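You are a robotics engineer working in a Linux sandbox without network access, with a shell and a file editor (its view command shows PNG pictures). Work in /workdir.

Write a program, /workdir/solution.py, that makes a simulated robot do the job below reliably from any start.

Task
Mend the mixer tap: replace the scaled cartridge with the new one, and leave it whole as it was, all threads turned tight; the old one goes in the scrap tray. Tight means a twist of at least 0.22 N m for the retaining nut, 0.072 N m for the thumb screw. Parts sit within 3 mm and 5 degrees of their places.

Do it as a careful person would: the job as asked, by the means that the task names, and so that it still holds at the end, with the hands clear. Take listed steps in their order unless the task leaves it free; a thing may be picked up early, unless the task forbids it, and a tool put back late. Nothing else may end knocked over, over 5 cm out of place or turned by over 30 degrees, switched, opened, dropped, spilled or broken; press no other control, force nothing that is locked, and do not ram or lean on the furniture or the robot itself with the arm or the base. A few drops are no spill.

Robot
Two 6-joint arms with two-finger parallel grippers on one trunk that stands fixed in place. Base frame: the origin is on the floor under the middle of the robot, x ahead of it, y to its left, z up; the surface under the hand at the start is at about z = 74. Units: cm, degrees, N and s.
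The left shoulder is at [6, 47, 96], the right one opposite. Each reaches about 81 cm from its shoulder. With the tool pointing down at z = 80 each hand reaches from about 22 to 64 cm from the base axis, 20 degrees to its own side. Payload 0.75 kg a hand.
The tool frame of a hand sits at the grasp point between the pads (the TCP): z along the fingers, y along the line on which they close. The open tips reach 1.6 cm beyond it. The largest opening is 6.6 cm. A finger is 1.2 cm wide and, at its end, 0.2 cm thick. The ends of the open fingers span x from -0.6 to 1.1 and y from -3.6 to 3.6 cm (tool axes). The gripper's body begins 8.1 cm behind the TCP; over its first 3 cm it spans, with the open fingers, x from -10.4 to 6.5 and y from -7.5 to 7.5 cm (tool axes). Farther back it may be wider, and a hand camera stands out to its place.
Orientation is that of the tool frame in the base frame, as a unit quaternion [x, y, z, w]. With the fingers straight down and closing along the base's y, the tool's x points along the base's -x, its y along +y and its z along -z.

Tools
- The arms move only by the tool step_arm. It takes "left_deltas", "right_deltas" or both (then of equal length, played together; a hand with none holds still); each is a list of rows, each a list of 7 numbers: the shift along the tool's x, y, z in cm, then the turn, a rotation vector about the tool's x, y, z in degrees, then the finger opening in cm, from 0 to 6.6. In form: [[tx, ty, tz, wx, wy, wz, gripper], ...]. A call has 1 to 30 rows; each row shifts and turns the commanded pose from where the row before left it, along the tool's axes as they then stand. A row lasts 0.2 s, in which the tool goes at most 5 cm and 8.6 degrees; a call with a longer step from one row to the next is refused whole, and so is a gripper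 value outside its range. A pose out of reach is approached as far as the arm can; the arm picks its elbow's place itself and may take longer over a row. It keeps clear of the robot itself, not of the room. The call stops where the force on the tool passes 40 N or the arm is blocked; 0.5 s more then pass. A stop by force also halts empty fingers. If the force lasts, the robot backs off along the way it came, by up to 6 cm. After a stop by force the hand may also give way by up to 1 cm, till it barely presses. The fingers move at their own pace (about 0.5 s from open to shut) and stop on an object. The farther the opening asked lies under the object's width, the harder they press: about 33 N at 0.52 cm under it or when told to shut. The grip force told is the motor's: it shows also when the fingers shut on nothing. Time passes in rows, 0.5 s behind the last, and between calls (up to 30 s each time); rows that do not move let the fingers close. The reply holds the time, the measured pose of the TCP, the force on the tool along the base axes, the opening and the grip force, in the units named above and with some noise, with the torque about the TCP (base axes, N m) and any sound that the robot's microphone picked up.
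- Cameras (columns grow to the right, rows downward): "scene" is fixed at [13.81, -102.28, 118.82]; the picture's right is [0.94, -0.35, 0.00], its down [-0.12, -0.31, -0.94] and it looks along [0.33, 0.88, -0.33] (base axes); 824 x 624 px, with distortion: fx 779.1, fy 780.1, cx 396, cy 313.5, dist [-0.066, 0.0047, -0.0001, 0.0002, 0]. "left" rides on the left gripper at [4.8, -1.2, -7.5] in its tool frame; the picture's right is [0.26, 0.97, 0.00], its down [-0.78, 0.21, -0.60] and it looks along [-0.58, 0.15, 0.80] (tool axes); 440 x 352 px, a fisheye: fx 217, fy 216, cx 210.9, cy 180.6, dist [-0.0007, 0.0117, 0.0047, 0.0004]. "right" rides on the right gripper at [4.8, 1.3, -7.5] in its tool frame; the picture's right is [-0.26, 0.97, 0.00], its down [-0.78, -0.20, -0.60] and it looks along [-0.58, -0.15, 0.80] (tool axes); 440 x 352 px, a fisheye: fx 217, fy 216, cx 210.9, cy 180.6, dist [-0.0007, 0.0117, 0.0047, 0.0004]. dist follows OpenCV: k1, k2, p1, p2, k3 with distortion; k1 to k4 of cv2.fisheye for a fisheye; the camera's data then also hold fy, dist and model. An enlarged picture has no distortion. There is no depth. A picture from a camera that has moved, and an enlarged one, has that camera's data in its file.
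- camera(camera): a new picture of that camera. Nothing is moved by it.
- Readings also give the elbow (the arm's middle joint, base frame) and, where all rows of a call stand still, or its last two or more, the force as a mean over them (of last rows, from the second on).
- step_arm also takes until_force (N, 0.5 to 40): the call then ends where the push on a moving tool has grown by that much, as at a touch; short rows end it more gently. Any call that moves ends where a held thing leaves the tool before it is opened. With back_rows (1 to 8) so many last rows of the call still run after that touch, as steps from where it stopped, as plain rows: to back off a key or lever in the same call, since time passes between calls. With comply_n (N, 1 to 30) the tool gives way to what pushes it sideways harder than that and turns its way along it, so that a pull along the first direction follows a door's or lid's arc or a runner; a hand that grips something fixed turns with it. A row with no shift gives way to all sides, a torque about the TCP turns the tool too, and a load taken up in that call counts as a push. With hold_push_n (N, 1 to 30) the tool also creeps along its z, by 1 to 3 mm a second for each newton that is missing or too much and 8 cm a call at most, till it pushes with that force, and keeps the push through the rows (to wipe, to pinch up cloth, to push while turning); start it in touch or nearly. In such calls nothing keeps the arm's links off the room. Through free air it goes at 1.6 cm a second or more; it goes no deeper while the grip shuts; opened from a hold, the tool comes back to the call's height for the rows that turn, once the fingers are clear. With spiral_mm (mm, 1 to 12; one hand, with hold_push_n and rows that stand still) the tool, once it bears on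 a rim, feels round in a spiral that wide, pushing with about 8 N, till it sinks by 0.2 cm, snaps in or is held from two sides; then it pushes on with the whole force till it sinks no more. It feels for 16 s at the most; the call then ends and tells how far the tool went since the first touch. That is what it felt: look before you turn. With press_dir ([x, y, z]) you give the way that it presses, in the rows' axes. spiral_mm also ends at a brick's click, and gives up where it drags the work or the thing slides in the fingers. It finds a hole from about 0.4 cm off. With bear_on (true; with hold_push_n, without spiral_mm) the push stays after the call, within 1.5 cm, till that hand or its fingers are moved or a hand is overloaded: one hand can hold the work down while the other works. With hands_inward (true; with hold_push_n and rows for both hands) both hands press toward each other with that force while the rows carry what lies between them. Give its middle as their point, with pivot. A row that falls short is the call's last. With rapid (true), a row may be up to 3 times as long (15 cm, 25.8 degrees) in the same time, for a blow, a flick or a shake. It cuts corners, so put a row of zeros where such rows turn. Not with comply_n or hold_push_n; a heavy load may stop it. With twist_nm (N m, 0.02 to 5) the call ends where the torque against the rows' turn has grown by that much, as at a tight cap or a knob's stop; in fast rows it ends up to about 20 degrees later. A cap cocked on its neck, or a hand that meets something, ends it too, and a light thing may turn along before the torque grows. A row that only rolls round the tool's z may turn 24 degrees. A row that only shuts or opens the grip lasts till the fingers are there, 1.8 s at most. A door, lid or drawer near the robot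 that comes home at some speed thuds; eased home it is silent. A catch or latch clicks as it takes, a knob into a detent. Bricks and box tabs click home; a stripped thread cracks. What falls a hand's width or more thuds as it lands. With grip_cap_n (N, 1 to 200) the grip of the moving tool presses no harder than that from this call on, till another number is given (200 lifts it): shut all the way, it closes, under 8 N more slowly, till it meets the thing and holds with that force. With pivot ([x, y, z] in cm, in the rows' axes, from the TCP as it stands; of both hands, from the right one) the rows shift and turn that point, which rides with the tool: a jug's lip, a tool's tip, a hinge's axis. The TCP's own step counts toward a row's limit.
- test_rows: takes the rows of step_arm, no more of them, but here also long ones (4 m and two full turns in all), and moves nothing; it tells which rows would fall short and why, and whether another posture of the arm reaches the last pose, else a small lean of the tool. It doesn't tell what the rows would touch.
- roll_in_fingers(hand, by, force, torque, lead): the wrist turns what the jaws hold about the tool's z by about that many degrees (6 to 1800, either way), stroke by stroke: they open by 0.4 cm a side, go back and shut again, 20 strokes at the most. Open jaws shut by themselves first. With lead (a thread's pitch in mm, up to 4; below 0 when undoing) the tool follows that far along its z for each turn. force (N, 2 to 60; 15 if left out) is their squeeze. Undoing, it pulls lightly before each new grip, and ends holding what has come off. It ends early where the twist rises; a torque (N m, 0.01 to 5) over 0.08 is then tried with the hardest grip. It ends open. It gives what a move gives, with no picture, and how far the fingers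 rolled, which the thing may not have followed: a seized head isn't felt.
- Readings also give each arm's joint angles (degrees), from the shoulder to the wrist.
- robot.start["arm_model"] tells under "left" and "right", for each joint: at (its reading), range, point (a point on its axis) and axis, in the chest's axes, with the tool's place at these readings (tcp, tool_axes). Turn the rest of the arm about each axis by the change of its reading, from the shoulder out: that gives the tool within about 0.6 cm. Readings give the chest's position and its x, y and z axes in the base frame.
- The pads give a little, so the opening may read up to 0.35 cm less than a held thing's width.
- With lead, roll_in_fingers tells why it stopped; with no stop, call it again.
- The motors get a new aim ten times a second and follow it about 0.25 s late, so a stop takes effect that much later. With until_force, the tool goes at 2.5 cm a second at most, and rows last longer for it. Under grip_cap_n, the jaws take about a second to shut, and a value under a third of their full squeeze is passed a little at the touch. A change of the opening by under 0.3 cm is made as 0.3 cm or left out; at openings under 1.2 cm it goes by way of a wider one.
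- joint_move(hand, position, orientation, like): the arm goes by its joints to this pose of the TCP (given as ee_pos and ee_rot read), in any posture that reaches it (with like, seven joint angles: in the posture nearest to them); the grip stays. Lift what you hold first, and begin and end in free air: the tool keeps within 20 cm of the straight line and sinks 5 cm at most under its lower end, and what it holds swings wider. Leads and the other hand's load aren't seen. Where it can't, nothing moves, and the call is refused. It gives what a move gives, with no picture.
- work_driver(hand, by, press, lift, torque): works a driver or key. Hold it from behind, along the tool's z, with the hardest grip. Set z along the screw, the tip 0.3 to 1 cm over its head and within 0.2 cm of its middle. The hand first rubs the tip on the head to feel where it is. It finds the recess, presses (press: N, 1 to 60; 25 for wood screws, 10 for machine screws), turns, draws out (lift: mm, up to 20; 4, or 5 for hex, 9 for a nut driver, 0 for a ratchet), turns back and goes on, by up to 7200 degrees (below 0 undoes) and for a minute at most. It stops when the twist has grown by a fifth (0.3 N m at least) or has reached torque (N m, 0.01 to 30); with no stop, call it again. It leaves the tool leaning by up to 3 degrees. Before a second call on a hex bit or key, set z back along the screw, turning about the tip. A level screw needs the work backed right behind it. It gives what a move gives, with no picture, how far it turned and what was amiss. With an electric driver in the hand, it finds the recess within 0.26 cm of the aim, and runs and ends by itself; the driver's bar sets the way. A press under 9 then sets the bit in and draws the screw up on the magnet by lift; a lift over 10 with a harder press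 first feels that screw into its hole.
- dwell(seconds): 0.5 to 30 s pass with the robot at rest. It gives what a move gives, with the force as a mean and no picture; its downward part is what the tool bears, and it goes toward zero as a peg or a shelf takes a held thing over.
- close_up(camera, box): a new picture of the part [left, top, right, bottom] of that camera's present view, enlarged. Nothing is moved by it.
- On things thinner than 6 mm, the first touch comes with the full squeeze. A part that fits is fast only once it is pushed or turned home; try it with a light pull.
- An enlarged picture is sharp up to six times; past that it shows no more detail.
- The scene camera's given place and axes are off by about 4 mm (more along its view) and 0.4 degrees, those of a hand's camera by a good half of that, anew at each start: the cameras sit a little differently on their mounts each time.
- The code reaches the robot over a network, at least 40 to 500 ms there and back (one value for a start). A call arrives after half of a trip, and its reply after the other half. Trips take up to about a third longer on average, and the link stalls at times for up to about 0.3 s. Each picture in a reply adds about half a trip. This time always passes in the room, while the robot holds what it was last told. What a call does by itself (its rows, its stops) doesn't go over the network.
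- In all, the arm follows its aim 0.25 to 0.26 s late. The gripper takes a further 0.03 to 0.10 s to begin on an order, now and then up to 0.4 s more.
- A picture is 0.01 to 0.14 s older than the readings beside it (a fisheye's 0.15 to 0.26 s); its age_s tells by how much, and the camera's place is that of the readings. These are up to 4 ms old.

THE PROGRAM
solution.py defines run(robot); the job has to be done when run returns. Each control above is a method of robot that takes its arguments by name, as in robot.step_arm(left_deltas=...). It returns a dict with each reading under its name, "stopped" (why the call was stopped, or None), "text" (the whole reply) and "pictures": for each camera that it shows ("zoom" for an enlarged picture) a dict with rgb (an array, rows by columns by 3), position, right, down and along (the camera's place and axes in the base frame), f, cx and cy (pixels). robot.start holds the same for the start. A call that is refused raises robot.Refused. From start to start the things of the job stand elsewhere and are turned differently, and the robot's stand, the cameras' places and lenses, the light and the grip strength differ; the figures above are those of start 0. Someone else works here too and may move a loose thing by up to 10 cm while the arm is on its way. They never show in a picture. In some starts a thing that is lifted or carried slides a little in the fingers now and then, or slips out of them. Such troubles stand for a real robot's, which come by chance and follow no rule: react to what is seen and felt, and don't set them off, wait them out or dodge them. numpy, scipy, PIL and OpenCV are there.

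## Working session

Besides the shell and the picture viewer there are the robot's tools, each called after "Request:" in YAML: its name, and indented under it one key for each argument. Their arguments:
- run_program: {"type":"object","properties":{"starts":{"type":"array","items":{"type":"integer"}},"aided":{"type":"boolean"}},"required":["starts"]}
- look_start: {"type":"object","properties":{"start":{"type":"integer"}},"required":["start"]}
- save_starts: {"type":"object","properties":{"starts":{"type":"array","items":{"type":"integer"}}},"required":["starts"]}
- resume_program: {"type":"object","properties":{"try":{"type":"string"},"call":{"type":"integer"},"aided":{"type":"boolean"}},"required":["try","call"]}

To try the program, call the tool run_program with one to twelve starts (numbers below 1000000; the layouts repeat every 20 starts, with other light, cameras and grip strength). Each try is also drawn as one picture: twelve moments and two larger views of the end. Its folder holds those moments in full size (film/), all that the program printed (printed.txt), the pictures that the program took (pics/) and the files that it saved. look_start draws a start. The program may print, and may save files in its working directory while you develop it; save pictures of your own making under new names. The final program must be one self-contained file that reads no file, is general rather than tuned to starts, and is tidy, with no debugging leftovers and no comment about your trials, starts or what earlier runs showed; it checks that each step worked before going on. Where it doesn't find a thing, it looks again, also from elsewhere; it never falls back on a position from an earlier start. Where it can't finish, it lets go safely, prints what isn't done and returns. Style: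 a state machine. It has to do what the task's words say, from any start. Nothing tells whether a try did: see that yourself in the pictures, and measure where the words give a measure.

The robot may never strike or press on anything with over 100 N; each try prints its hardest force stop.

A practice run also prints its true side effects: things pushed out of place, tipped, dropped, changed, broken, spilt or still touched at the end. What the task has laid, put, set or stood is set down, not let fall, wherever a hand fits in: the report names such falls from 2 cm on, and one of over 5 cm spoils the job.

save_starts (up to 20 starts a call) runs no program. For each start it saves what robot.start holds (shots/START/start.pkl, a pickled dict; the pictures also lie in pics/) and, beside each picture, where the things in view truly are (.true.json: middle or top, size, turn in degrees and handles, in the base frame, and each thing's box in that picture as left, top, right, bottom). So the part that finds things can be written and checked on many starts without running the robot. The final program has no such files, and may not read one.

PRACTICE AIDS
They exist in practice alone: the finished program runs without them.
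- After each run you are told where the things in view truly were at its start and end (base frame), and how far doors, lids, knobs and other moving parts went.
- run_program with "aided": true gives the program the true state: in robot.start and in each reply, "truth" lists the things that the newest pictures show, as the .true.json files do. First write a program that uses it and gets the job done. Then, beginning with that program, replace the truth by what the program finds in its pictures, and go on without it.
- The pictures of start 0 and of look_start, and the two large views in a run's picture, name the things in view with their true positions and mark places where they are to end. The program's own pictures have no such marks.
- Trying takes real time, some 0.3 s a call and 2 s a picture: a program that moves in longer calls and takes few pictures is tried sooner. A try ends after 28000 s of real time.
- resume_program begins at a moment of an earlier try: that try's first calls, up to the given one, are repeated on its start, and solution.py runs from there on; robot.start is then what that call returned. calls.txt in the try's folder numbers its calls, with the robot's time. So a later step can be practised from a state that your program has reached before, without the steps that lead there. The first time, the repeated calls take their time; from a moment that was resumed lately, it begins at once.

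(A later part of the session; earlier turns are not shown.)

```bash
cd /workdir/dev; sed -n 441,870p src/70_job.py
```

```text
    def free_place(self, arm, name, points, roll, merit=lambda point: 0):
        """Among the points, where the held thing has room, and the hand now and for righting it, and `merit` is highest."""
        def worth(place):
            pose = self.upright(name, *place)
            hand = self.placing(name, pose)
            room = min(self.room(arm, hand, arm.width + 1.6), self.sight.clearance(apply(pose, SHAPES[name].corners)))
            if PARTS[name].righted:
                room = min(room, self.room(arm, pose @ righting, arm.width + 1.6))
            return 30 * min(room, 1.2) + 4 * min(room, 3.5) + merit(place[0])
        righting = hand_at((0, 0, PARTS[name].hold - 1), -90) @ turn(y=-48) @ shift(z=-1.2)
        sideways = arm.bearing(shift(*np.mean(points, axis=0))) + np.array([-110, -80, 80, 110])
        return max(((point, roll) for roll in (sideways if self.lean or PARTS[name].righted else [roll]) for point in points),
                   key=worth)

    def put_in(self, arm, name, tray):
        """Stands the held part on a free spot in a tray, and tells the name that it goes by."""
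        name = self.regard_as(arm, name, "screw on its tip") if name == "screw" else name
        roll = -90 if tray == "tray" else arm.bearing(self.pose(tray))
        self.view_from(arm, self.pose(tray)[:3, 3], 92, roll)
        self.sight_held(arm, name)
        self.confirm(arm, tray)
        x, y, _ = SHAPES[tray].corners.max(axis=0) - 3.5
        points = apply(self.pose(tray), [(x * i / 6, y * j / 6, FLOOR) for i in range(-6, 7) for j in range(-6, 7)])
        place = self.free_place(arm, name, points, roll, lambda point: -0.1 * norm(point - self.pose("tap")[:3, 3]))
        self.set_down(arm, name, self.upright(name, *place))
        return name

    # ------------------------------------------------------------ fitting and threads

    def mount(self, arm, name, base, seat, roll, rest):
        """Lowers the held part onto the axis of `base` until it is `rest` cm over its seat."""
        part = PARTS[name]
        beneath = self.top() if base == "tap" else [base]
        over_stem = base == "tap" and name in ("nut", "dome")
        clear = CARTRIDGE.seat + SHAPES["new"].corners[:, 2].max() - seat if over_stem else part.depth
        spin = heading(invert(self.pose(base)) @ self.upright(name, (0, 0, 0), roll))
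        if part.rolls:
            spin = wrap(heading(self.belief.pose("new", base)), 90) if name == "lever" else 180 * round(spin / 180)

        def tool(height):
            return self.placing(name, self.pose(base) @ shift(z=seat + height) @ turn(z=spin))

        def height():
            return self.belief.pose(name, base)[2, 3] - seat

        def check_held(*also):
            if not self.sight_held(arm, name, also):
                self.flaws += 1
                raise Setback(f"the {name} sits askew in the fingers")
        self.travel(arm, shift(*3.5 * turn(z=heading(tool(0) @ DOWN))[:3, 0]) @ tool(clear + 2.5))
        check_held()
        self.confirm(arm, *(["tap", beneath[0]] if base == "tap" else beneath))
        self.sight.look(arm, *beneath)
        arm.go(tool(clear + 1.5), pace=1, rest=1)
        check_held()
        arm.go(tool(clear + 0.8), pace=0.5)
        if over_stem:
            arm.settle(tool(clear + 0.5), 1.6, 0.12)
            arm.go(tool(part.depth + 0.8), pace=0.4, rest=1)
            check_held(*beneath)
        tip = self.belief.local[name][2, 3] + (name == "screw")
        home = rest + min(0.35, (part.depth - rest) / 2)
        for attempt, offset in enumerate([(0, 0), *ring(0.08, 4), *ring(0.16, 6)]):
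            aim = shift(*offset) @ tool(0)
            arm.settle(shift(z=(height() if attempt else part.depth) + 0.3) @ aim, tip, 0.04)
            if norm(arm.miss(shift(z=height()) @ aim, tip)[:2]) > 0.3:
                break
            if arm.creep(max(rest, part.depth - 0.7) - height() - 0.1, 5, aim, tip):
                if height() > rest + 0.9:
                    arm.go(shift(z=rest + 0.6 - height()) @ arm.pose, pace=0.3)
                arm.creep(rest - height() - 0.5, 5, tip=tip)
            self.check_move(arm)
            if height() < home:
                return
        self.flaws += 1
        raise Setback(f"the {name} does not go on")

    def regrip(self, arm, name, last_joint):
        """Lets go of a threaded part, swings the last joint back above it, and grips it again."""
        self.belief.local[name] = shift(z=PARTS[name].seat + np.clip(self.proud, 0, PARTS[name].thread.length))
        arm.grip(self.opening_for(name))
        arm.nudge(shift(z=1.2) @ self.grip_pose(name, heading(arm.pose @ DOWN)), 1.6)
        arm.roll(last_joint - arm.joints[5])
        self.check_move(arm)
        self.belief.loosen("tap", [0.04, 0.04, 0, 0, 0, 0.3])
        self.sight.look(arm, "tap", name)
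        self.close_on(arm, name)

    def stroke(self, arm, name, angle, **options):
        before = arm.joints[5]
        arm.roll(np.clip(before + angle, -arm.SWING, arm.SWING) - before, **options)
        self.proud -= PARTS[name].thread.pitch * (arm.joints[5] - before) / 360

    def unscrew(self, arm, name):
        """Undoes the gripped part, stroke by stroke, until a light pull lifts it."""
        thread = PARTS[name].thread
        for _ in range(2 * thread.turns + 2):
            self.stroke(arm, name, -360)
            self.check_move(arm)
            if self.proud > thread.length + thread.pitch / 8:
                self.belief.local[name] = shift(z=PARTS[name].seat + thread.length)
                self.belief.loosen(name, [0.03, 0.03, 0.1, 0.5, 0.5, 0])
                if self.pull(arm, name, 6):
                    return
            self.regrip(arm, name, arm.SWING)
        raise Setback(f"the {name} does not come off")

    def screw_in(self, arm, name):
        """Runs the gripped part down its thread, stroke by stroke, and tightens it."""
        thread = PARTS[name].thread
        for _ in range(2 * thread.turns + 6):
            arm.send([[0, 0, 0.12, 0, 0, 0]])
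            angle = 360 * self.proud / thread.pitch + 30 if self.proud > 0 else 120
            self.stroke(arm, name, angle, step=thread.pace, twist_nm=thread.snug)
            if self.proud < thread.pitch / 12 and self.tighten(arm, name):
                return
            self.regrip(arm, name, -arm.SWING)
        raise Setback(f"the {name} does not get tight")

    def tighten(self, arm, name):
        """Turns a part on in small steps, reading the twist at rest after each, and tells whether it got tight."""
        thread, twists = PARTS[name].thread, []
        self.regrip(arm, name, min(arm.joints[5], 100))
        for count in range(1, 17):
            arm.send([[0, 0, 0, 0, 0, thread.step], np.zeros(6), np.zeros(6)])
            twists.append(arm.torque[2])
            if count >= thread.steps and np.mean(twists[-thread.steps:]) > thread.tight:
                return True
            if count > 8 and np.mean(twists[-4:]) < 0.5 * thread.tight:
                break
        return False

    def press_home(self, arm, name):
        """Presses a part on from above with the fingertips, until it is heard to snap."""
        top = self.pose(name)[:3, 3] + (0, 0, SHAPES[name].corners[:, 2].max() + 1.6)
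        touch = hand_at(top, heading(arm.pose @ DOWN)) @ shift(x=-0.35)
        arm.go(shift(z=1.2) @ touch, pace=0.8)
        arm.settle(shift(z=0.9) @ touch, 1.6, 0.25)
        arm.grip(PARTS[name].press)
        if arm.width > PARTS[name].press + 0.3:
            raise Setback(f"the fingertips catch the {name}")
        arm.settle(shift(z=0.7) @ touch, 1.6, 0.08)
        if arm.creep(-1.6, 4, touch, 1.6):
            raise Setback(f"the fingertips do not meet the {name}")
        for force in (12, 20, 26, 31):
            arm.press(force)
            if arm.heard.rfind("snap") > arm.heard.rfind("pop"):
                return
        raise Setback(f"the {name} does not snap on")

    def inspect(self, arm, name):
        """Checks, from other sides too if need be, that the last part sits in its place."""
        for swing in (50, -50, None):
            if self.sight.look(arm, name, also=["new"] * (name in ("nut", "dome"))):
                return
            if swing:
                self.travel(arm, self.over_tap(PARTS[name].seat + PARTS[name].hold + 4.5, swing))
                self.sight.look(arm, "tap")
        self.stack.pop()
        raise self.missing(name, "is not in its place")

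    def lever_angle(self, arm):
        """Measures how far the lever, which has some play on its stem, is turned from the spout."""
        self.belief.loosen("lever", [0, 0, 0, 0, 0, 3])
        self.travel(arm, hand_at(self.pose("tap")[:3, 3] + (0, 0, 23), heading(self.pose("tap")) + 90))
        self.confirm(arm, "tap", "lever")
        if not self.sight.look(arm, "lever"):
            raise Setback("the lever was not made out")
        return heading(self.belief.pose("lever", "tap"))


class Job:
    """The state machine: each state does one step, checks it, and names the next."""
    PATIENCE = 20

    def __init__(self, robot):
        self.cell = Cell(robot)
        self.calibrated = self.scrapped = self.loose = False
        self.setbacks = 0

    def run(self):
        state = self.survey
        while state:
            state = self.attempt(state)

    def attempt(self, state):
        try:
            return state()
        except Setback as setback:
            print(f"{state.__name__}: {setback}")
            self.setbacks += 1
            return self.recover

    def recover(self):
        cell = self.cell
        for arm in (cell.right, cell.left):
            cell.back_off(arm)
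        return self.resume

    def resume(self):
        """Finds what has gone missing, and goes on from where things stand."""
        cell = self.cell
        if self.setbacks > self.PATIENCE:
            return self.give_up
        if "tap" not in cell.sight.things:
            cell.park(cell.left)
            cell.find_tap()
        if not self.calibrated:
            return self.calibrate
        if not {"tray", "holder", "scrap"} <= cell.sight.things:
            return self.survey_trays
        if self.lost():
            return self.retrieve
        if cell.held(cell.left):
            return self.scrap
        if cell.held(cell.right) in rests("old"):
            return self.hand_over
        if cell.held(cell.right):
            return self.put_aside if cell.flaws or "old" in cell.stack else self.fit
        if self.fallen():
            return self.stand_up
        if self.loose:
            return self.fasten
        if cell.proud or "old" in cell.stack:
            return self.take_off
        return self.take_over if not self.scrapped else self.straighten if cell.stack == MENDED else self.fetch

    def lost(self):
        return [part for part in MENDED + ["old"] * (not self.scrapped) if not self.cell.found(part)]

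    def fallen(self):
        return [name for name, part in FALLEN.items() if part.righted and name in self.cell.sight.things]

    def arm_for(self, name):
        """The arm that is to go for a part, with the other one out of its way."""
        cell = self.cell
        left = name in rests("old") and cell.left.lack(hand_at((*cell.pose(name)[:2, 3], 84), 0)) < 2.5
        cell.park(cell.right if left else cell.left)
        return cell.left if left else cell.right

    def retrieve(self):
        cell, part = self.cell, self.lost()[0]
        cell.park(cell.left)
        next_up = (MENDED if self.scrapped else AS_FOUND)[len(cell.stack):][:1]
        if [part] == next_up and cell.find_seated(part, "tap", PARTS[part].seat):
            cell.stack.append(part)
            cell.proud = max(0.01, cell.belief.pose(part, "tap")[2, 3] - PARTS[part].seat)
        elif part == "screw" and cell.find_seated(part, "holder", HOLDER):
            cell.belief.attach(part, None, np.zeros(6))
            cell.aside.add(part)
        else:
            cell.find_part(self.arm_for(part), part)
            self.scrapped |= part == "old" and cell.lies_on(cell.found(part), "scrap")
            cell.park(cell.left)
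        return self.resume

    def stand_up(self):
        """Takes a fallen part with the hand leaning, so that leaning the other way turns it up.

        Where the hand has no room to lean, it only moves the part to a place where it has.
        """
        cell, arm, name = self.cell, self.cell.right, self.fallen()[0]
        self.setbacks += 1
        cell.pick_up(arm, name, heading(cell.pose(name)) - 90)
        if cell.can_right(name, cell.belief.local[name]):
            cell.regard_as(arm, name, PARTS[name].righted)
        return self.put_aside

    def survey(self):
        cell, arm = self.cell, self.cell.right
        cell.belief.put("tray", None, shift(40, -42, TABLE_Z) @ turn(z=-90), np.ones(6))
        cell.belief.put("scrap", None, shift(38, 20, TABLE_Z), np.ones(6))
        cell.belief.put("tap", None, shift(40, -10, TABLE_Z), np.ones(6))
        cell.sight.search(arm, arm.lens, cell.pose("tray"), 22, "tray")
        cell.park(cell.left)
        cell.find_tap(arm.lens)
        return self.calibrate

    def calibrate(self):
        self.cell.calibrate()
        self.calibrated = True
        return self.survey_trays

    def survey_trays(self):
        cell = self.cell
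        if "scrap" not in cell.sight.things:
            cell.hunt(cell.left, cell.last_place("scrap", 0), "scrap")
            cell.park(cell.left)
        if not {"tray", "holder"} <= cell.sight.things:
            cell.find_tray(cell.last_place("tray", 0))
        return self.resume

    def take_off(self):
        cell, arm = self.cell, self.cell.right
        name, part = cell.stack[-1], PARTS[cell.stack[-1]]
        cell.approach(arm, name, arm.bearing(cell.pose("tap")) - arm.SWING + 8 if part.thread else heading(cell.pose("tap")) + 90)
        cell.close_on(arm, name)
        if part.thread and cell.proud < part.thread.length + 0.4:
            cell.unscrew(arm, name)
        elif not cell.pull(arm, name, 15):
            raise Setback(f"the {name} does not come off")
        cell.stack.pop()
        cell.proud = 0.0
        cell.lift(arm, name, part.depth + 0.7)
        return self.resume

    def put_aside(self):
        cell, arm = self.cell, self.cell.right
        name = cell.held(arm)
        if name == "screw" and cell.flaws < 3:
            _, roll = cell.free_place(arm, name, [cell.pose("holder")[:3, 3] + (0, 0, HOLDER + 1)], -90)
            cell.mount(arm, name, "holder", HOLDER, roll, 0.0)
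            cell.let_go(arm, name)
            cell.aside.add(name)
            cell.withdraw(arm, 3)
            cell.confirm(arm, name)
        elif (name := cell.put_in(arm, name, "tray")) in FALLEN:
            cell.identify(arm, name)
        else:
            cell.aside.add(name)
        return self.resume

    def hand_over(self):
        """The right arm cannot reach the scrap tray: it sets the old cartridge down where the left one can take it."""
        cell, arm = self.cell, self.cell.right
        name = cell.held(arm)
        points = [np.array([x, y, TABLE_Z]) for x in np.arange(cell.NEAREST, 52) for y in range(-12, 12)
                  if arm.lack(hand_at((x, y, 84), 0)) < 0]

        def merit(point):
            return 0.3 * min(point[0], 33) - 3 * max(0, cell.left.lack(hand_at(point + (0, 0, 10), 0)))
        cell.set_down(arm, name, cell.upright(name, *cell.free_place(arm, name, points, cell.left.bearing(shift(35, 0)), merit)))
        return self.take_over

    def take_over(self):
        cell, name = self.cell, self.cell.found("old")
        arm, place = self.arm_for(name), cell.pose(name)
        self.setbacks += arm is cell.right
        cell.view_from(arm, place[:3, 3] + (0, 0, 6), 90, arm.bearing(place))
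        cell.sight.look(arm, "tap", arm.side)
        cell.pick_up(arm, name, arm.bearing(place))
        return self.resume

    def scrap(self):
        cell, arm = self.cell, self.cell.left
        cell.put_in(arm, cell.held(arm), "scrap")
        self.scrapped = True
        cell.park(arm)
        return self.resume

    def fetch(self):
        cell, arm = self.cell, self.cell.right
        name = MENDED[len(cell.stack)]
        cell.pick_up(arm, name, 0 if PARTS[name].rolls else -90)
        return self.resume

    def fit(self):
        cell, arm = self.cell, self.cell.right
        name, tap = cell.held(arm), cell.pose("tap")
        part = PARTS[name]
        roll = arm.bearing(tap) if part.thread else heading(tap) + 90
        arm.heard = ""
        cell.mount(arm, name, "tap", part.seat, roll, part.thread.length if part.thread else 0.15 * bool(part.press))
        cell.belief.attach(name, "tap", np.zeros(6))
        cell.stack.append(name)
        cell.proud, self.loose = part.thread.length if part.thread else 0.0, True
        return self.fasten

    def fasten(self):
        cell, arm = self.cell, self.cell.right
        name = cell.stack[-1]
        part = PARTS[name]
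        cell.seat(name)
        if arm.opening > 0:
            cell.approach(arm, name, arm.bearing(cell.pose("tap")))
            cell.close_on(arm, name)
        if part.thread:
            cell.screw_in(arm, name)
        arm.grip(cell.opening_for(name))
        if part.press:
            cell.press_home(arm, name)
        cell.proud, self.loose = 0.0, False
        cell.withdraw(arm, 1.5 if part.press else 3.5)
        arm.grip(cell.opening_for(name))
        cell.inspect(arm, name)
        return self.resume

    def straighten(self):
        cell, arm = self.cell, self.cell.right
        for _ in range(3):
            angle = cell.lever_angle(arm)
            if abs(angle) < 2.5:
                return self.finish
            cell.approach(arm, "lever", heading(arm.pose @ DOWN))
            cell.close_on(arm, "lever")
            arm.roll(angle, 2)
            arm.grip(cell.opening_for("lever"))
            cell.belief.local["lever"] = cell.belief.local["lever"] @ turn(z=-angle)
            cell.withdraw(arm, 3.5)
        if abs(cell.lever_angle(arm)) > 4:
            raise Setback("the lever does not stay in line with the spout")
        return self.finish

    def finish(self):
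        for arm in (self.cell.right, self.cell.left):
            self.cell.park(arm)

    def give_up(self):
        """Sets down what the hands hold, gets them clear, and tells what is left to do."""
        cell = self.cell
        for arm, place in ((cell.right, "tray"), (cell.left, "scrap")):
            with contextlib.suppress(Setback):
                cell.back_off(arm)
                if cell.held(arm):
                    cell.put_in(arm, cell.held(arm), place)
            with contextlib.suppress(Setback):
                cell.park(arm)
        done = [name for name in cell.stack[:len(cell.stack) - (self.loose or cell.proud > 0)] if "old" not in cell.stack]
        print("Not done:", *["the old cartridge is not in the scrap tray;"] * (not self.scrapped),
              "not fitted:", ", ".join(name for name in MENDED if name not in done))


def run(robot):
    Job(robot).run()
```

```bash
cd /workdir/dev; cat tail.py plan.py exp4.py mk.sh sel.sh tip2.py off.py build.py
```

```text
# ---- dev instrumentation
import traceback, functools, gc, resource
L = None; LIMIT = 2600
def say(*a): print(f'[{L.n} {L.t:.0f}s]', *a, *([time.strftime('%X')] if str(a[0]).startswith(('==', 'EXC')) else []), file=L.out, flush=True)
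_fits = []
_Fit0 = Fit.__init__
def _Fit1(s, *a): _Fit0(s, *a); _fits.append(s)
Fit.__init__ = _Fit1
_fit0 = Sight.fit
def _fit1(s, arm, view, name, *a):
    _fits.clear(); r = _fit0(s, arm, view, name, *a)
    f = _fits[-1] if len(_fits) > 1 and _fits[-1].share > _fits[0].share + .03 else _fits[0]
    say('   fit', name, 'OK' if r else 'FAIL', 'n', f.count, 'share', *['%.2f' % g.share for g in _fits], 'sur %.1f' % f.surprise, f.twist)
    if not hasattr(view, 'tag'):
        view.tag = f'{L.n:03d}_{name}'; view.fits = {}
    if name not in view.fits or view.fits[name].share <= f.share: view.fits[name] = f
    cv2.imwrite(view.tag + '.jpg', overlay(view, view.fits.values(), 1), [1, 85])
    _fits.clear()
    return r
Sight.fit = _fit1
_pic0 = Arm.picture
def _pic1(s, *a):
    gc.collect(); v = _pic0(s, *a)
    open(f'{L.n:03d}.pkl', 'wb').write(dumps(dict(view=v, belief=s.belief, width=s.width, side=s.side, things=set(J.cell.sight.things), truth=L.truth)))
    return v
Arm.picture = _pic1
def _view_get(s): return {k: v for k, v in s.__dict__.items() if k not in ('log', 'light', 'fits', 'tag', 'blurred')}
View.__getstate__ = _view_get
NAMES = dict(old='scaled cartridge', new='new cartridge', nut='retaining nut', dome='dome shroud', lever='mixer lever', screw='thumb screw', cover='screw cover')
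def status(a):
    return f'p{a.pose[:3, 3]} F{a.force} Tz {a.torque[2]} q6 {a.joints[5]:.1f} w {a.width} {a.squeeze} {a.stopped or ""} ' + ' '.join(l for l in L.last['text'].split('\n') if 'heard' in l)
def trace(cls, name, after=None, before=False):
    f = getattr(cls, name)
    @functools.wraps(f)
    def g(s, *a, **k):
        short = [x.side if isinstance(x, Arm) else round(x, 2) if isinstance(x, float) else x for x in a if not isinstance(x, (np.ndarray, View, list))]
        if before: say(name, *short)
        r = f(s, *a, **k)
        if after: say(' ', name, *short, '->', *after(s, a, r))
        return r
    setattr(cls, name, g)
for n in ('approach', 'mount', 'set_down', 'unscrew', 'screw_in', 'tighten', 'hunt', 'find_tray', 'find_tap', 'calibrate', 'identify', 'find_seated', 'regard_as'): trace(Cell, n, before=True)
trace(Arm, 'settle', lambda s, a, r: [r, s.miss(a[0], a[1] if len(a) > 1 else 0), 'elbow %.0f' % s.joints[2]])
trace(Arm, 'creep', lambda s, a, r: [r, status(s)])
trace(Cell, 'choose_grip', lambda s, a, r: [r, 'wt %.0f' % a[0].wrist_turn(s.grip_pose(a[1], *r)), 'room %.1f' % s.room(a[0], s.grip_pose(a[1], *r), s.opening_for(a[1]), a[1])])
trace(Cell, 'free_place', lambda s, a, r: [r])
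trace(Cell, 'identify', lambda s, a, r: [s.found(a[1].split()[0]), s.pose(s.found(a[1].split()[0]))[:3, 3], heading(s.pose(s.found(a[1].split()[0]))), {k: v for k, v in L.truth.get(NAMES[a[1].split()[0]], {}).items() if k in ('centre', 'yaw', 'tilt')}])
trace(Arm, 'press', lambda s, a, r: [status(s)])
trace(Cell, 'lever_angle', lambda s, a, r: [r, 'truth', L.truth.get('mixer lever', {}).get('yaw'), L.truth.get('mixer body', {}).get('yaw')])
trace(Arm, 'roll', lambda s, a, r: [status(s)])
trace(Cell, 'close_on', lambda s, a, r: [status(a[0])])
trace(Cell, 'lift', lambda s, a, r: [to_twist(s.belief.local[a[1]] @ DOWN)[:3], s.belief.local[a[1]][:3, 2]])
_look0 = Sight.look
def _look1(s, arm, *names, **k):
    r = _look0(s, arm, *names, **k); n = names[0]; t = L.fresh.get(NAMES.get(n.split()[0]))
    if t: P = s.belief.pose(n); say('   truth', n, t['centre'], t['foot_top_z'], 'yaw', t['yaw'], 'tilt', t['tilt'], '| belief', P[:3, 3], 'yaw %.0f tilt %.1f' % (heading(P), np.degrees(np.arccos(min(1, P[2, 2])))))
    return r
Sight.look = _look1
def drive(job, state):
    try:
        while state:
            say('== STATE', state.__name__, job.cell.stack, resource.getrusage(0).ru_maxrss // 1024, 'MB')
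            open(f'state_{L.n:03d}_{state.__name__}.bin', 'wb').write(dumps((L.n, L.truth, job, state.__name__)))
            state = job.attempt(state)
            if L.t > LIMIT: print('dev time limit'); break
    except Exception as e:
        say('EXC', traceback.format_exc()); print('EXC at', L.n, repr(e))
    print('end', L.n, job.cell.stack); say('== END')
_sb = Setback.__init__
def _sb1(s, *a): _sb(s, *a); say('!! SETBACK', *a, '| truth', {k: (t['centre'], t['yaw'], t['tilt']) for k, t in L.truth.items() if 'centre' in t and 'tilt' in t})
Setback.__init__ = _sb1
_send0 = Arm.send
def _send1(s, rows, **k):
    _send0(s, rows, **k)
    if 'heard' in L.last['text'] or s.stopped: say('  **', s.side, status(s))
    elif len(rows) == 3 and rows[0][5] and not np.any(rows[1]): say('  probe', status(s))
Arm.send = _send1
Job.PATIENCE = 12
def begin(robot):
    global L, J
    L = Link(robot); L.out = open('log.txt', 'w')
    if STATE:
        L.n, tr, J, name = loads(open(STATE, 'rb').read(), L); L.truth = {**tr, **L.truth}; return getattr(J, name)
    J = Job(L); return J.survey
def run(robot):
    state = begin(robot); drive(J, state)
def until(n): return f"state == 'take_off' and len(stack) <= {n} and not job.cell.proud"
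PLANS = {
 100: ([], until(1)),
 60: ([('cover', 'take_off', 'lift', 1, .3), ('screw', 'take_off', 'lift', 1, .2), ('lever', 'take_off', 'lift', 1, .5), ('dome', 'take_off', 'lift', 1, .5)], until(2)),
 61: ([('screw', 'put_aside', 'travel', 1, .4)], until(4)),
 62: ([('screw', 'put_aside', 'travel', 1, .7)], until(4)),
 63: ([('screw', 'put_aside', 'travel', 1, .9), ('cover', 'put_aside', 'travel', 1, .3)], until(4)),
 64: ([('screw', 'put_aside', 'travel', 1, .2)], until(4)),
 65: ([('lever', 'put_aside', 'travel', 1, .3)], until(3)),
 66: ([('lever', 'put_aside', 'travel', 1, .5)], until(3)),
 67: ([('lever', 'put_aside', 'travel', 1, .15)], until(3)),
 68: ([('new', 'early', 'travel', 1, .6)], until(6)),
 69: ([('new', 'early', 'travel', 1, .75)], until(6)),
 70: ([('new', 'early', 'travel', 1, .45)], until(6)),
}
# deliberate drops: start -> ([(part, state, where, nth, fraction)], stop at stack length / None)
import os

CTX = []; COUNT = {}; NOW = [None]
def _ctx(cls, name):
    f = getattr(cls, name)
    @functools.wraps(f)
    def g(s, *a, **k):
        key = (s.held(a[0]), NOW[0], name); COUNT[key] = COUNT.get(key, 0) + 1
        CTX.append((*key, COUNT[key]))
        try: return f(s, *a, **k)
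        finally: CTX.pop()
    setattr(cls, name, g)
for n in ('lift', 'travel'): _ctx(Cell, n)
_send2 = Arm.send
def _send3(s, rows, **k):
    hit = next((p for p in PLAN if CTX and p[:4] == CTX[-1]), None)
    if hit is None: return _send2(s, rows, **k)
    PLAN.remove(hit); n = max(1, min(int(hit[4] * len(rows)), len(rows) - 1, 24)); w = min(6.6, s.width + 1.0)
    rr = [[*map(float, r), 0.] for r in rows[:n]] + [[*map(float, r), w] for r in rows[n:n + 2]] + [[0.] * 6 + [w]] * 2 + [[0.] * 7] * 2
    s.take(L.step_arm(**{s.side + '_deltas': rr})); s.take(L.step_arm(**{s.side + '_deltas': [[0.] * 7]})); s.stopped = 'dropped on purpose'; say('** DROP', hit, status(s))
Arm.send = _send3
_att = Job.attempt
def _att1(s, state):
    NOW[0] = state.__name__
    if STOP and not PLAN and eval(STOP, dict(state=state.__name__, stack=s.cell.stack, job=s)): say('STOP'); return None
    return _att(s, state)
Job.attempt = _att1
def early_new(job):
    cell = job.cell; arm = cell.right; NOW[0] = 'early'
    try:
        cell.pick_up(arm, 'new', 0); cell.travel(arm, cell.over_tap(29, 0))
    except Setback as e: print(e); return job.recover
def run(robot):
    global PLAN, STOP
    state = begin(robot); k = int(os.getcwd().split('start')[-1]); PLAN, STOP = PLANS.get(k, ([], None)); PLAN = list(PLAN)
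    if STATE: PLAN = [p for p in PLAN if p in globals().get('KEEP', [])]
    for a in ('lean', 'flaws'): J.cell.__dict__.setdefault(a, 0)
    if any(p[1] == 'early' for p in PLAN):
        while state.__name__ != 'take_off': state = J.attempt(state)
        state = early_new(J)
    drive(J, state)
#!/bin/bash
cd /workdir/dev; cat tail.py plan.py exp4.py > /tmp/t.py; cd /workdir; python3 dev/build.py /tmp/t.py "$@"
sel () 
{ 
    awk -v a=$2 -v b=$3 '{n=substr($1,2)+0} n>=a&&n<=b' $1 | cut -c1-${4:-220}
}
exec(open('off.py').read())
import time,sys,re
NAMES = dict(new='new cartridge', lever='mixer lever', screw='thumb screw', old='scaled cartridge',nut='retaining nut',dome='dome shroud',cover='screw cover')
def identify(p,part,reach=5,level=74.4):
    d=load(p); b=d['belief']; v=d['view']; t=d['truth'][NAMES[part]]
    class A: side=d['side']; eye=d['side']+' eye'; width=d['width']
    s=Sight(b); s.things=set(x for x in d['things'] if x.split()[0]!=part)
    ground=shift(*t['centre'][:2],level); sc={}
    f0=s.fit
    def fit(arm,view,name,least=.55):
        r=f0(arm,view,name,least); sc[name]=max(sc.get(name,0),r); return r
    s.fit=fit; t0=time.time()
    s.search(A,v,ground,reach,*[n for n in rests(part) if n!='screw'])
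    got=[n for n in s.things if n.split()[0]==part]
    print(p,t['centre'],t['tilt'],{k[len(part):]:round(float(x),2) for k,x in sc.items()},'=>',got,'%.0fs'%(time.time()-t0),flush=True)
import glob,os
STATE=''
exec(open('/workdir/dev/core.py').read()); exec(open('/workdir/dev/devlib.py').read())
def load(p):
    f=[x for x in glob.glob('/workdir/runs/'+p) if x.endswith('.pkl')]; assert len(f)==1,(p,f)
    return loads(open(f[0],'rb').read())
def grid(ims,cols,out='/tmp/m.jpg',size=None):
    if size: ims=[cv2.resize(i,(size,int(size*i.shape[0]/i.shape[1])),interpolation=cv2.INTER_AREA) for i in ims]
    h=max(i.shape[0] for i in ims); w=max(i.shape[1] for i in ims); rows=-(-len(ims)//cols)
    M=np.zeros((rows*h,cols*w,3),np.uint8)
    for k,i in enumerate(ims): M[k//cols*h:k//cols*h+i.shape[0],k%cols*w:k%cols*w+i.shape[1]]=i
    cv2.imwrite(out,M)
def rect(view,pose,z,half,n=560,c=(0,0),step=.5):
    """top view of plane z of a frame (pose in camera frame)"""
    u=(np.arange(n)+.5)/n*2*half-half; X,Y=np.meshgrid(u+c[0],-u+c[1]); P=np.stack([X,Y,X*0+z],-1)
    im=np.ascontiguousarray(view.sample(view.project(apply(pose,P)),view.rgb)[:,:,::-1])
    im=(255*(im/255)**.7).astype(np.uint8)
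    for g in np.arange(-12,12,step):
        for h in np.arange(-12,12,step):
            a,b=(g-c[0]+half)/2/half*n,(half-h+c[1])/2/half*n
            if 0<a<n and 0<b<n: cv2.circle(im,(int(a),int(b)),2 if g==0 or h==0 else 1,(0,255,0) if g%1==0 and h%1==0 else (255,0,255),-1)
    return im
def adjust(make,p0,items,free,iters=6,show=True,extra=None):
    """items: (view, pose in cam, cov, blockers)"""
    p=dict(p0); poses=[it[1] for it in items]; fits=[]
    for it in range(iters):
        n=len(free); H=np.diag([1/.15**2]*n); g=-H@np.array([p[k]-p0[k] for k in free]); fits=[]
        for v,M,C,bl in items:
            f=Fit(v,make(**p),M,C,bl); fits.append(f)
            if f.share<.3: continue
            pose=M@from_twist(f.twist); eye=invert(pose)[:3,3]; rows=make(**p).edges(eye); at,normal,tint,motion=f.trace()
            allp=v.project(apply(pose,rows[:,:3])); idx=np.array([np.argmin(np.abs(allp-a).sum(1)) for a in at])
            steps=np.arange(-3,3.1,.25); look=v.edginess(at[:,None]+normal[:,None]*steps[:,None],normal,tint,1.0,True)
            k=look.argmax(1); r=steps[k]; w=np.tanh(np.maximum(look.max(1),0)/.03)*(k>0)*(k<len(steps)-1)/(1+r**2)*min(1,100/len(at))
            J=[]
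            for key in free:
                r2=make(**{**p,key:p[key]+1e-4}).edges(eye)
                J.append(((v.project(apply(pose,r2[idx,:3]))-at)*normal).sum(1)/1e-4 if len(r2)==len(rows) else 0*r)
            J=np.array(J).T; A=np.einsum('ni,nij->nj',normal,motion); S=np.linalg.inv(f.prior)
            Haa=A.T*w@A+S; Hap=A.T*w@J; ga=A.T@(w*r)-S@f.twist
            H+=J.T*w@J-Hap.T@np.linalg.solve(Haa,Hap); g+=J.T@(w*r)-Hap.T@np.linalg.solve(Haa,ga)
        d=np.linalg.solve(H,g)
        for k,x in zip(free,d): p[k]+=x*1.3
    print({k:(round(float(p[k]),3),round(float(s),3)) for k,s in zip(free,np.sqrt(np.diag(np.linalg.inv(H))))})
    for f in fits: print('  n',f.count,'share %.2f'%f.share,f.count and 'sur %.1f'%f.surprise,f.twist)
    return p,[overlay(it[0],[f],1) for it,f in zip(items,fits)]
import sys,glob,base64,os,re
# usage: build.py [tail.py [state.pkl]]
src=''.join(open(f).read() for f in sorted(glob.glob('/workdir/dev/src/*.py')))
open('/workdir/dev/core.py','w').write(src)
if len(sys.argv)>1:
    st=os.path.abspath(sys.argv[2]) if len(sys.argv)>2 else ''
    src+='\nSTATE='+repr(st)+'\n'+open('/workdir/dev/devlib.py').read()+'\n'+open(sys.argv[1]).read()
open('/workdir/solution.py','w').write(src.rstrip('\n')+'\n')
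compile(src,'solution.py','exec')
```

```bash
cd /workdir; python3 dev/build.py; cd dev; . ./sel.sh; sel ../runs/030_start61/log.txt 95 130 200 | grep -v "^\[.*settle" | head -90
```

```text
[96 170s]    fit screw OK n 36 share 0.72 0.71 sur 1.1 [-0.03  0.05  0.05 -0.2  -0.1  -0.05]
[96 170s]    truth screw [41.9, -14.3, 93.7] [92.8, 94.7] yaw 69.0 tilt 0 | belief [ 41.64 -13.73  93.83] yaw -100 tilt 0.1
[96 170s]   lift right screw 1.7 -> [-0.    0.    1.94] [ 0.01  0.   -1.  ]
[96 170s] == STATE resume ['old', 'nut', 'dome', 'lever'] 119 MB 16:31:37
[96 170s] == STATE put_aside ['old', 'nut', 'dome', 'lever'] 119 MB 16:31:37
[96 170s]   free_place right screw -90 -> (array([ 48.4 , -45.76,  76.7 ]), -90)
[96 170s] mount right screw holder 1.3 -90 0.0
[98 176s] ** DROP ('screw', 'put_aside', 'travel', 1, 0.4) p[ 43.59 -23.78  96.78] F[7.7 5.6 0. ] Tz -0.01 q6 -88.7 w 0.0 24.4 dropped on purpose 
[98 176s] !! SETBACK the screw left the fingers | truth {'mixer body': ([40.0, -13.9, 80.7], -102.0, 0), 'new cartridge': ([49.6, -63.2, 77.7], -85.0, 0), 'mixer lever': ([38.6, -13.6, 90.5], -102.0, 
[98 176s] == STATE recover ['old', 'nut', 'dome', 'lever'] 119 MB 16:31:44
[101 179s]   creep 0.6 10 -> True p[ 43.55 -23.73  97.56] F[7.5 4.9 0.3] Tz 0.03 q6 -88.5 w 1.61 0.1  
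[103 182s] == STATE resume ['old', 'nut', 'dome', 'lever'] 119 MB 16:31:49
[103 182s] == STATE retrieve ['old', 'nut', 'dome', 'lever'] 119 MB 16:31:49
[104 183s] find_seated screw tap 17.5
[104 183s] find_seated screw holder 1.3
[105 184s] hunt right screw on its head screw on its side screw aslant screw on its tip
[107 189s]    fit screw aslant FAIL n 54 share 0.20 0.22 sur 0.3 [ 0.04 -0.1   0.01 -0.21 -0.29  1.22]
[107 189s]    fit screw aslant FAIL n 54 share 0.19 0.17 sur 0.5 [ 0.03 -0.26 -0.    0.32  0.18 -0.66]
[113 211s]    fit screw on its head FAIL n 57 share 0.25 0.25 sur 1.3 [-0.51  0.04  0.01 -2.92  1.32 -0.  ]
[113 211s]    fit screw on its head FAIL n 51 share 0.20 0.18 sur 1.1 [ 0.61 -0.12  0.01  0.83  0.15  0.  ]
[113 211s]    fit screw on its side FAIL n 51 share 0.14 0.18 sur 2.1 [ 0.48 -1.22  0.02  0.5   0.14  3.48]
[113 211s]    fit screw on its side FAIL n 63 share 0.08 0.06 sur 0.7 [ 0.07  0.06  0.01 -0.13  0.02  3.37]
[113 211s]    fit screw on its side OK n 66 share 0.50 0.44 sur 1.2 [-0.25 -0.54  0.14 -0.35 -0.09 -2.32]
[113 211s]    fit screw on its side FAIL n 64 share 0.41 0.19 sur 0.7 [-0.16 -0.19  0.09  0.55 -0.06 -2.06]
[113 211s]    fit screw aslant FAIL n 51 share 0.18 0.20 sur 0.6 [ 0.05 -0.09  0.02 -1.1  -0.5   2.03]
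[113 211s]    fit screw aslant FAIL n 51 share 0.18 0.18 sur 0.6 [ 0.04 -0.09  0.01 -0.87  0.59 -2.22]
[113 211s]    fit screw aslant FAIL n 51 share 0.20 0.20 sur 0.4 [ 0.14 -0.07  0.   -0.22  0.43 -1.43]
[113 211s]    fit screw aslant FAIL n 52 share 0.42 0.48 sur 1.5 [ 0.31 -0.23 -0.15  3.03 -0.66  4.15]
[113 211s]    fit screw on its tip FAIL n 38 share 0.26 0.28 sur 0.8 [-0.46 -0.03 -0.   -1.04  0.09 -0.  ]
[113 211s]    fit screw on its tip OK n 45 share 0.29 0.76 sur 4.7 [-2.7  -1.39  0.39 -1.04 -1.69 -0.  ]
[113 211s] identify right screw on its tip
[115 222s]    fit screw on its side FAIL n 73 share 0.19 0.19 sur 2.1 [-0.11 -0.7  -0.05 -0.3  -0.04  8.62]
[115 222s]    fit screw on its side FAIL n 74 share 0.26 0.27 sur 0.6 [-0.1  -0.18  0.06 -1.52 -0.03 -0.15]
[115 222s]    fit screw on its side FAIL n 61 share 0.33 0.31 sur 2.1 [-0.68 -0.65 -0.14 -2.1  -0.25 -4.97]
[115 222s]    fit screw aslant FAIL n 51 share 0.33 0.33 sur 1.4 [ 0.28 -0.25 -0.24  1.54  1.02 -3.52]
[115 222s]    fit screw aslant FAIL n 53 share 0.25 0.21 sur 2.9 [-0.41 -0.31 -0.02  0.51 -3.32 12.23]
[119 236s]    fit screw on its side FAIL n 75 share 0.17 0.27 sur 1.5 [-0.58  0.09 -0.01 -2.38 -0.17 -5.01]
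[119 236s]    fit screw on its side FAIL n 74 share 0.19 0.22 sur 1.9 [ 1.07 -0.28  0.04 -0.54  0.4   0.88]
[119 236s]    fit screw on its side FAIL n 58 share 0.31 0.29 sur 2.5 [ 0.57 -0.58  0.11  2.07  0.21  9.65]
[119 236s]    fit screw aslant OK n 53 share 0.74 0.75 sur 2.8 [-0.13  0.01  0.11  2.11 -3.11 11.94]
[119 236s]    fit screw aslant FAIL n 52 share 0.31 0.29 sur 2.0 [ 0.77 -0.54  0.07  0.93  1.6  -4.9 ]
[119 236s]    fit screw aslant OK n 52 share 0.75 0.74 sur 2.1 [-0.79 -0.68  0.13  2.02 -1.3   3.71]
[125 257s] !! SETBACK the screw was not made out | truth {'mixer body': ([40.0, -13.9, 80.7], -102.0, 0), 'new cartridge': ([49.6, -63.2, 77.7], -85.0, 0), 'mixer lever': ([38.6, -13.6, 90.5], -102.0,
[125 257s] == STATE recover ['old', 'nut', 'dome', 'lever'] 122 MB 16:33:45
[130 263s]   creep 0.6 10 -> True p[ 43.5  -23.15  94.96] F[ 4.7  3.1 -2. ] Tz -0.01 q6 -0.2 w 6.6 0.0  
```

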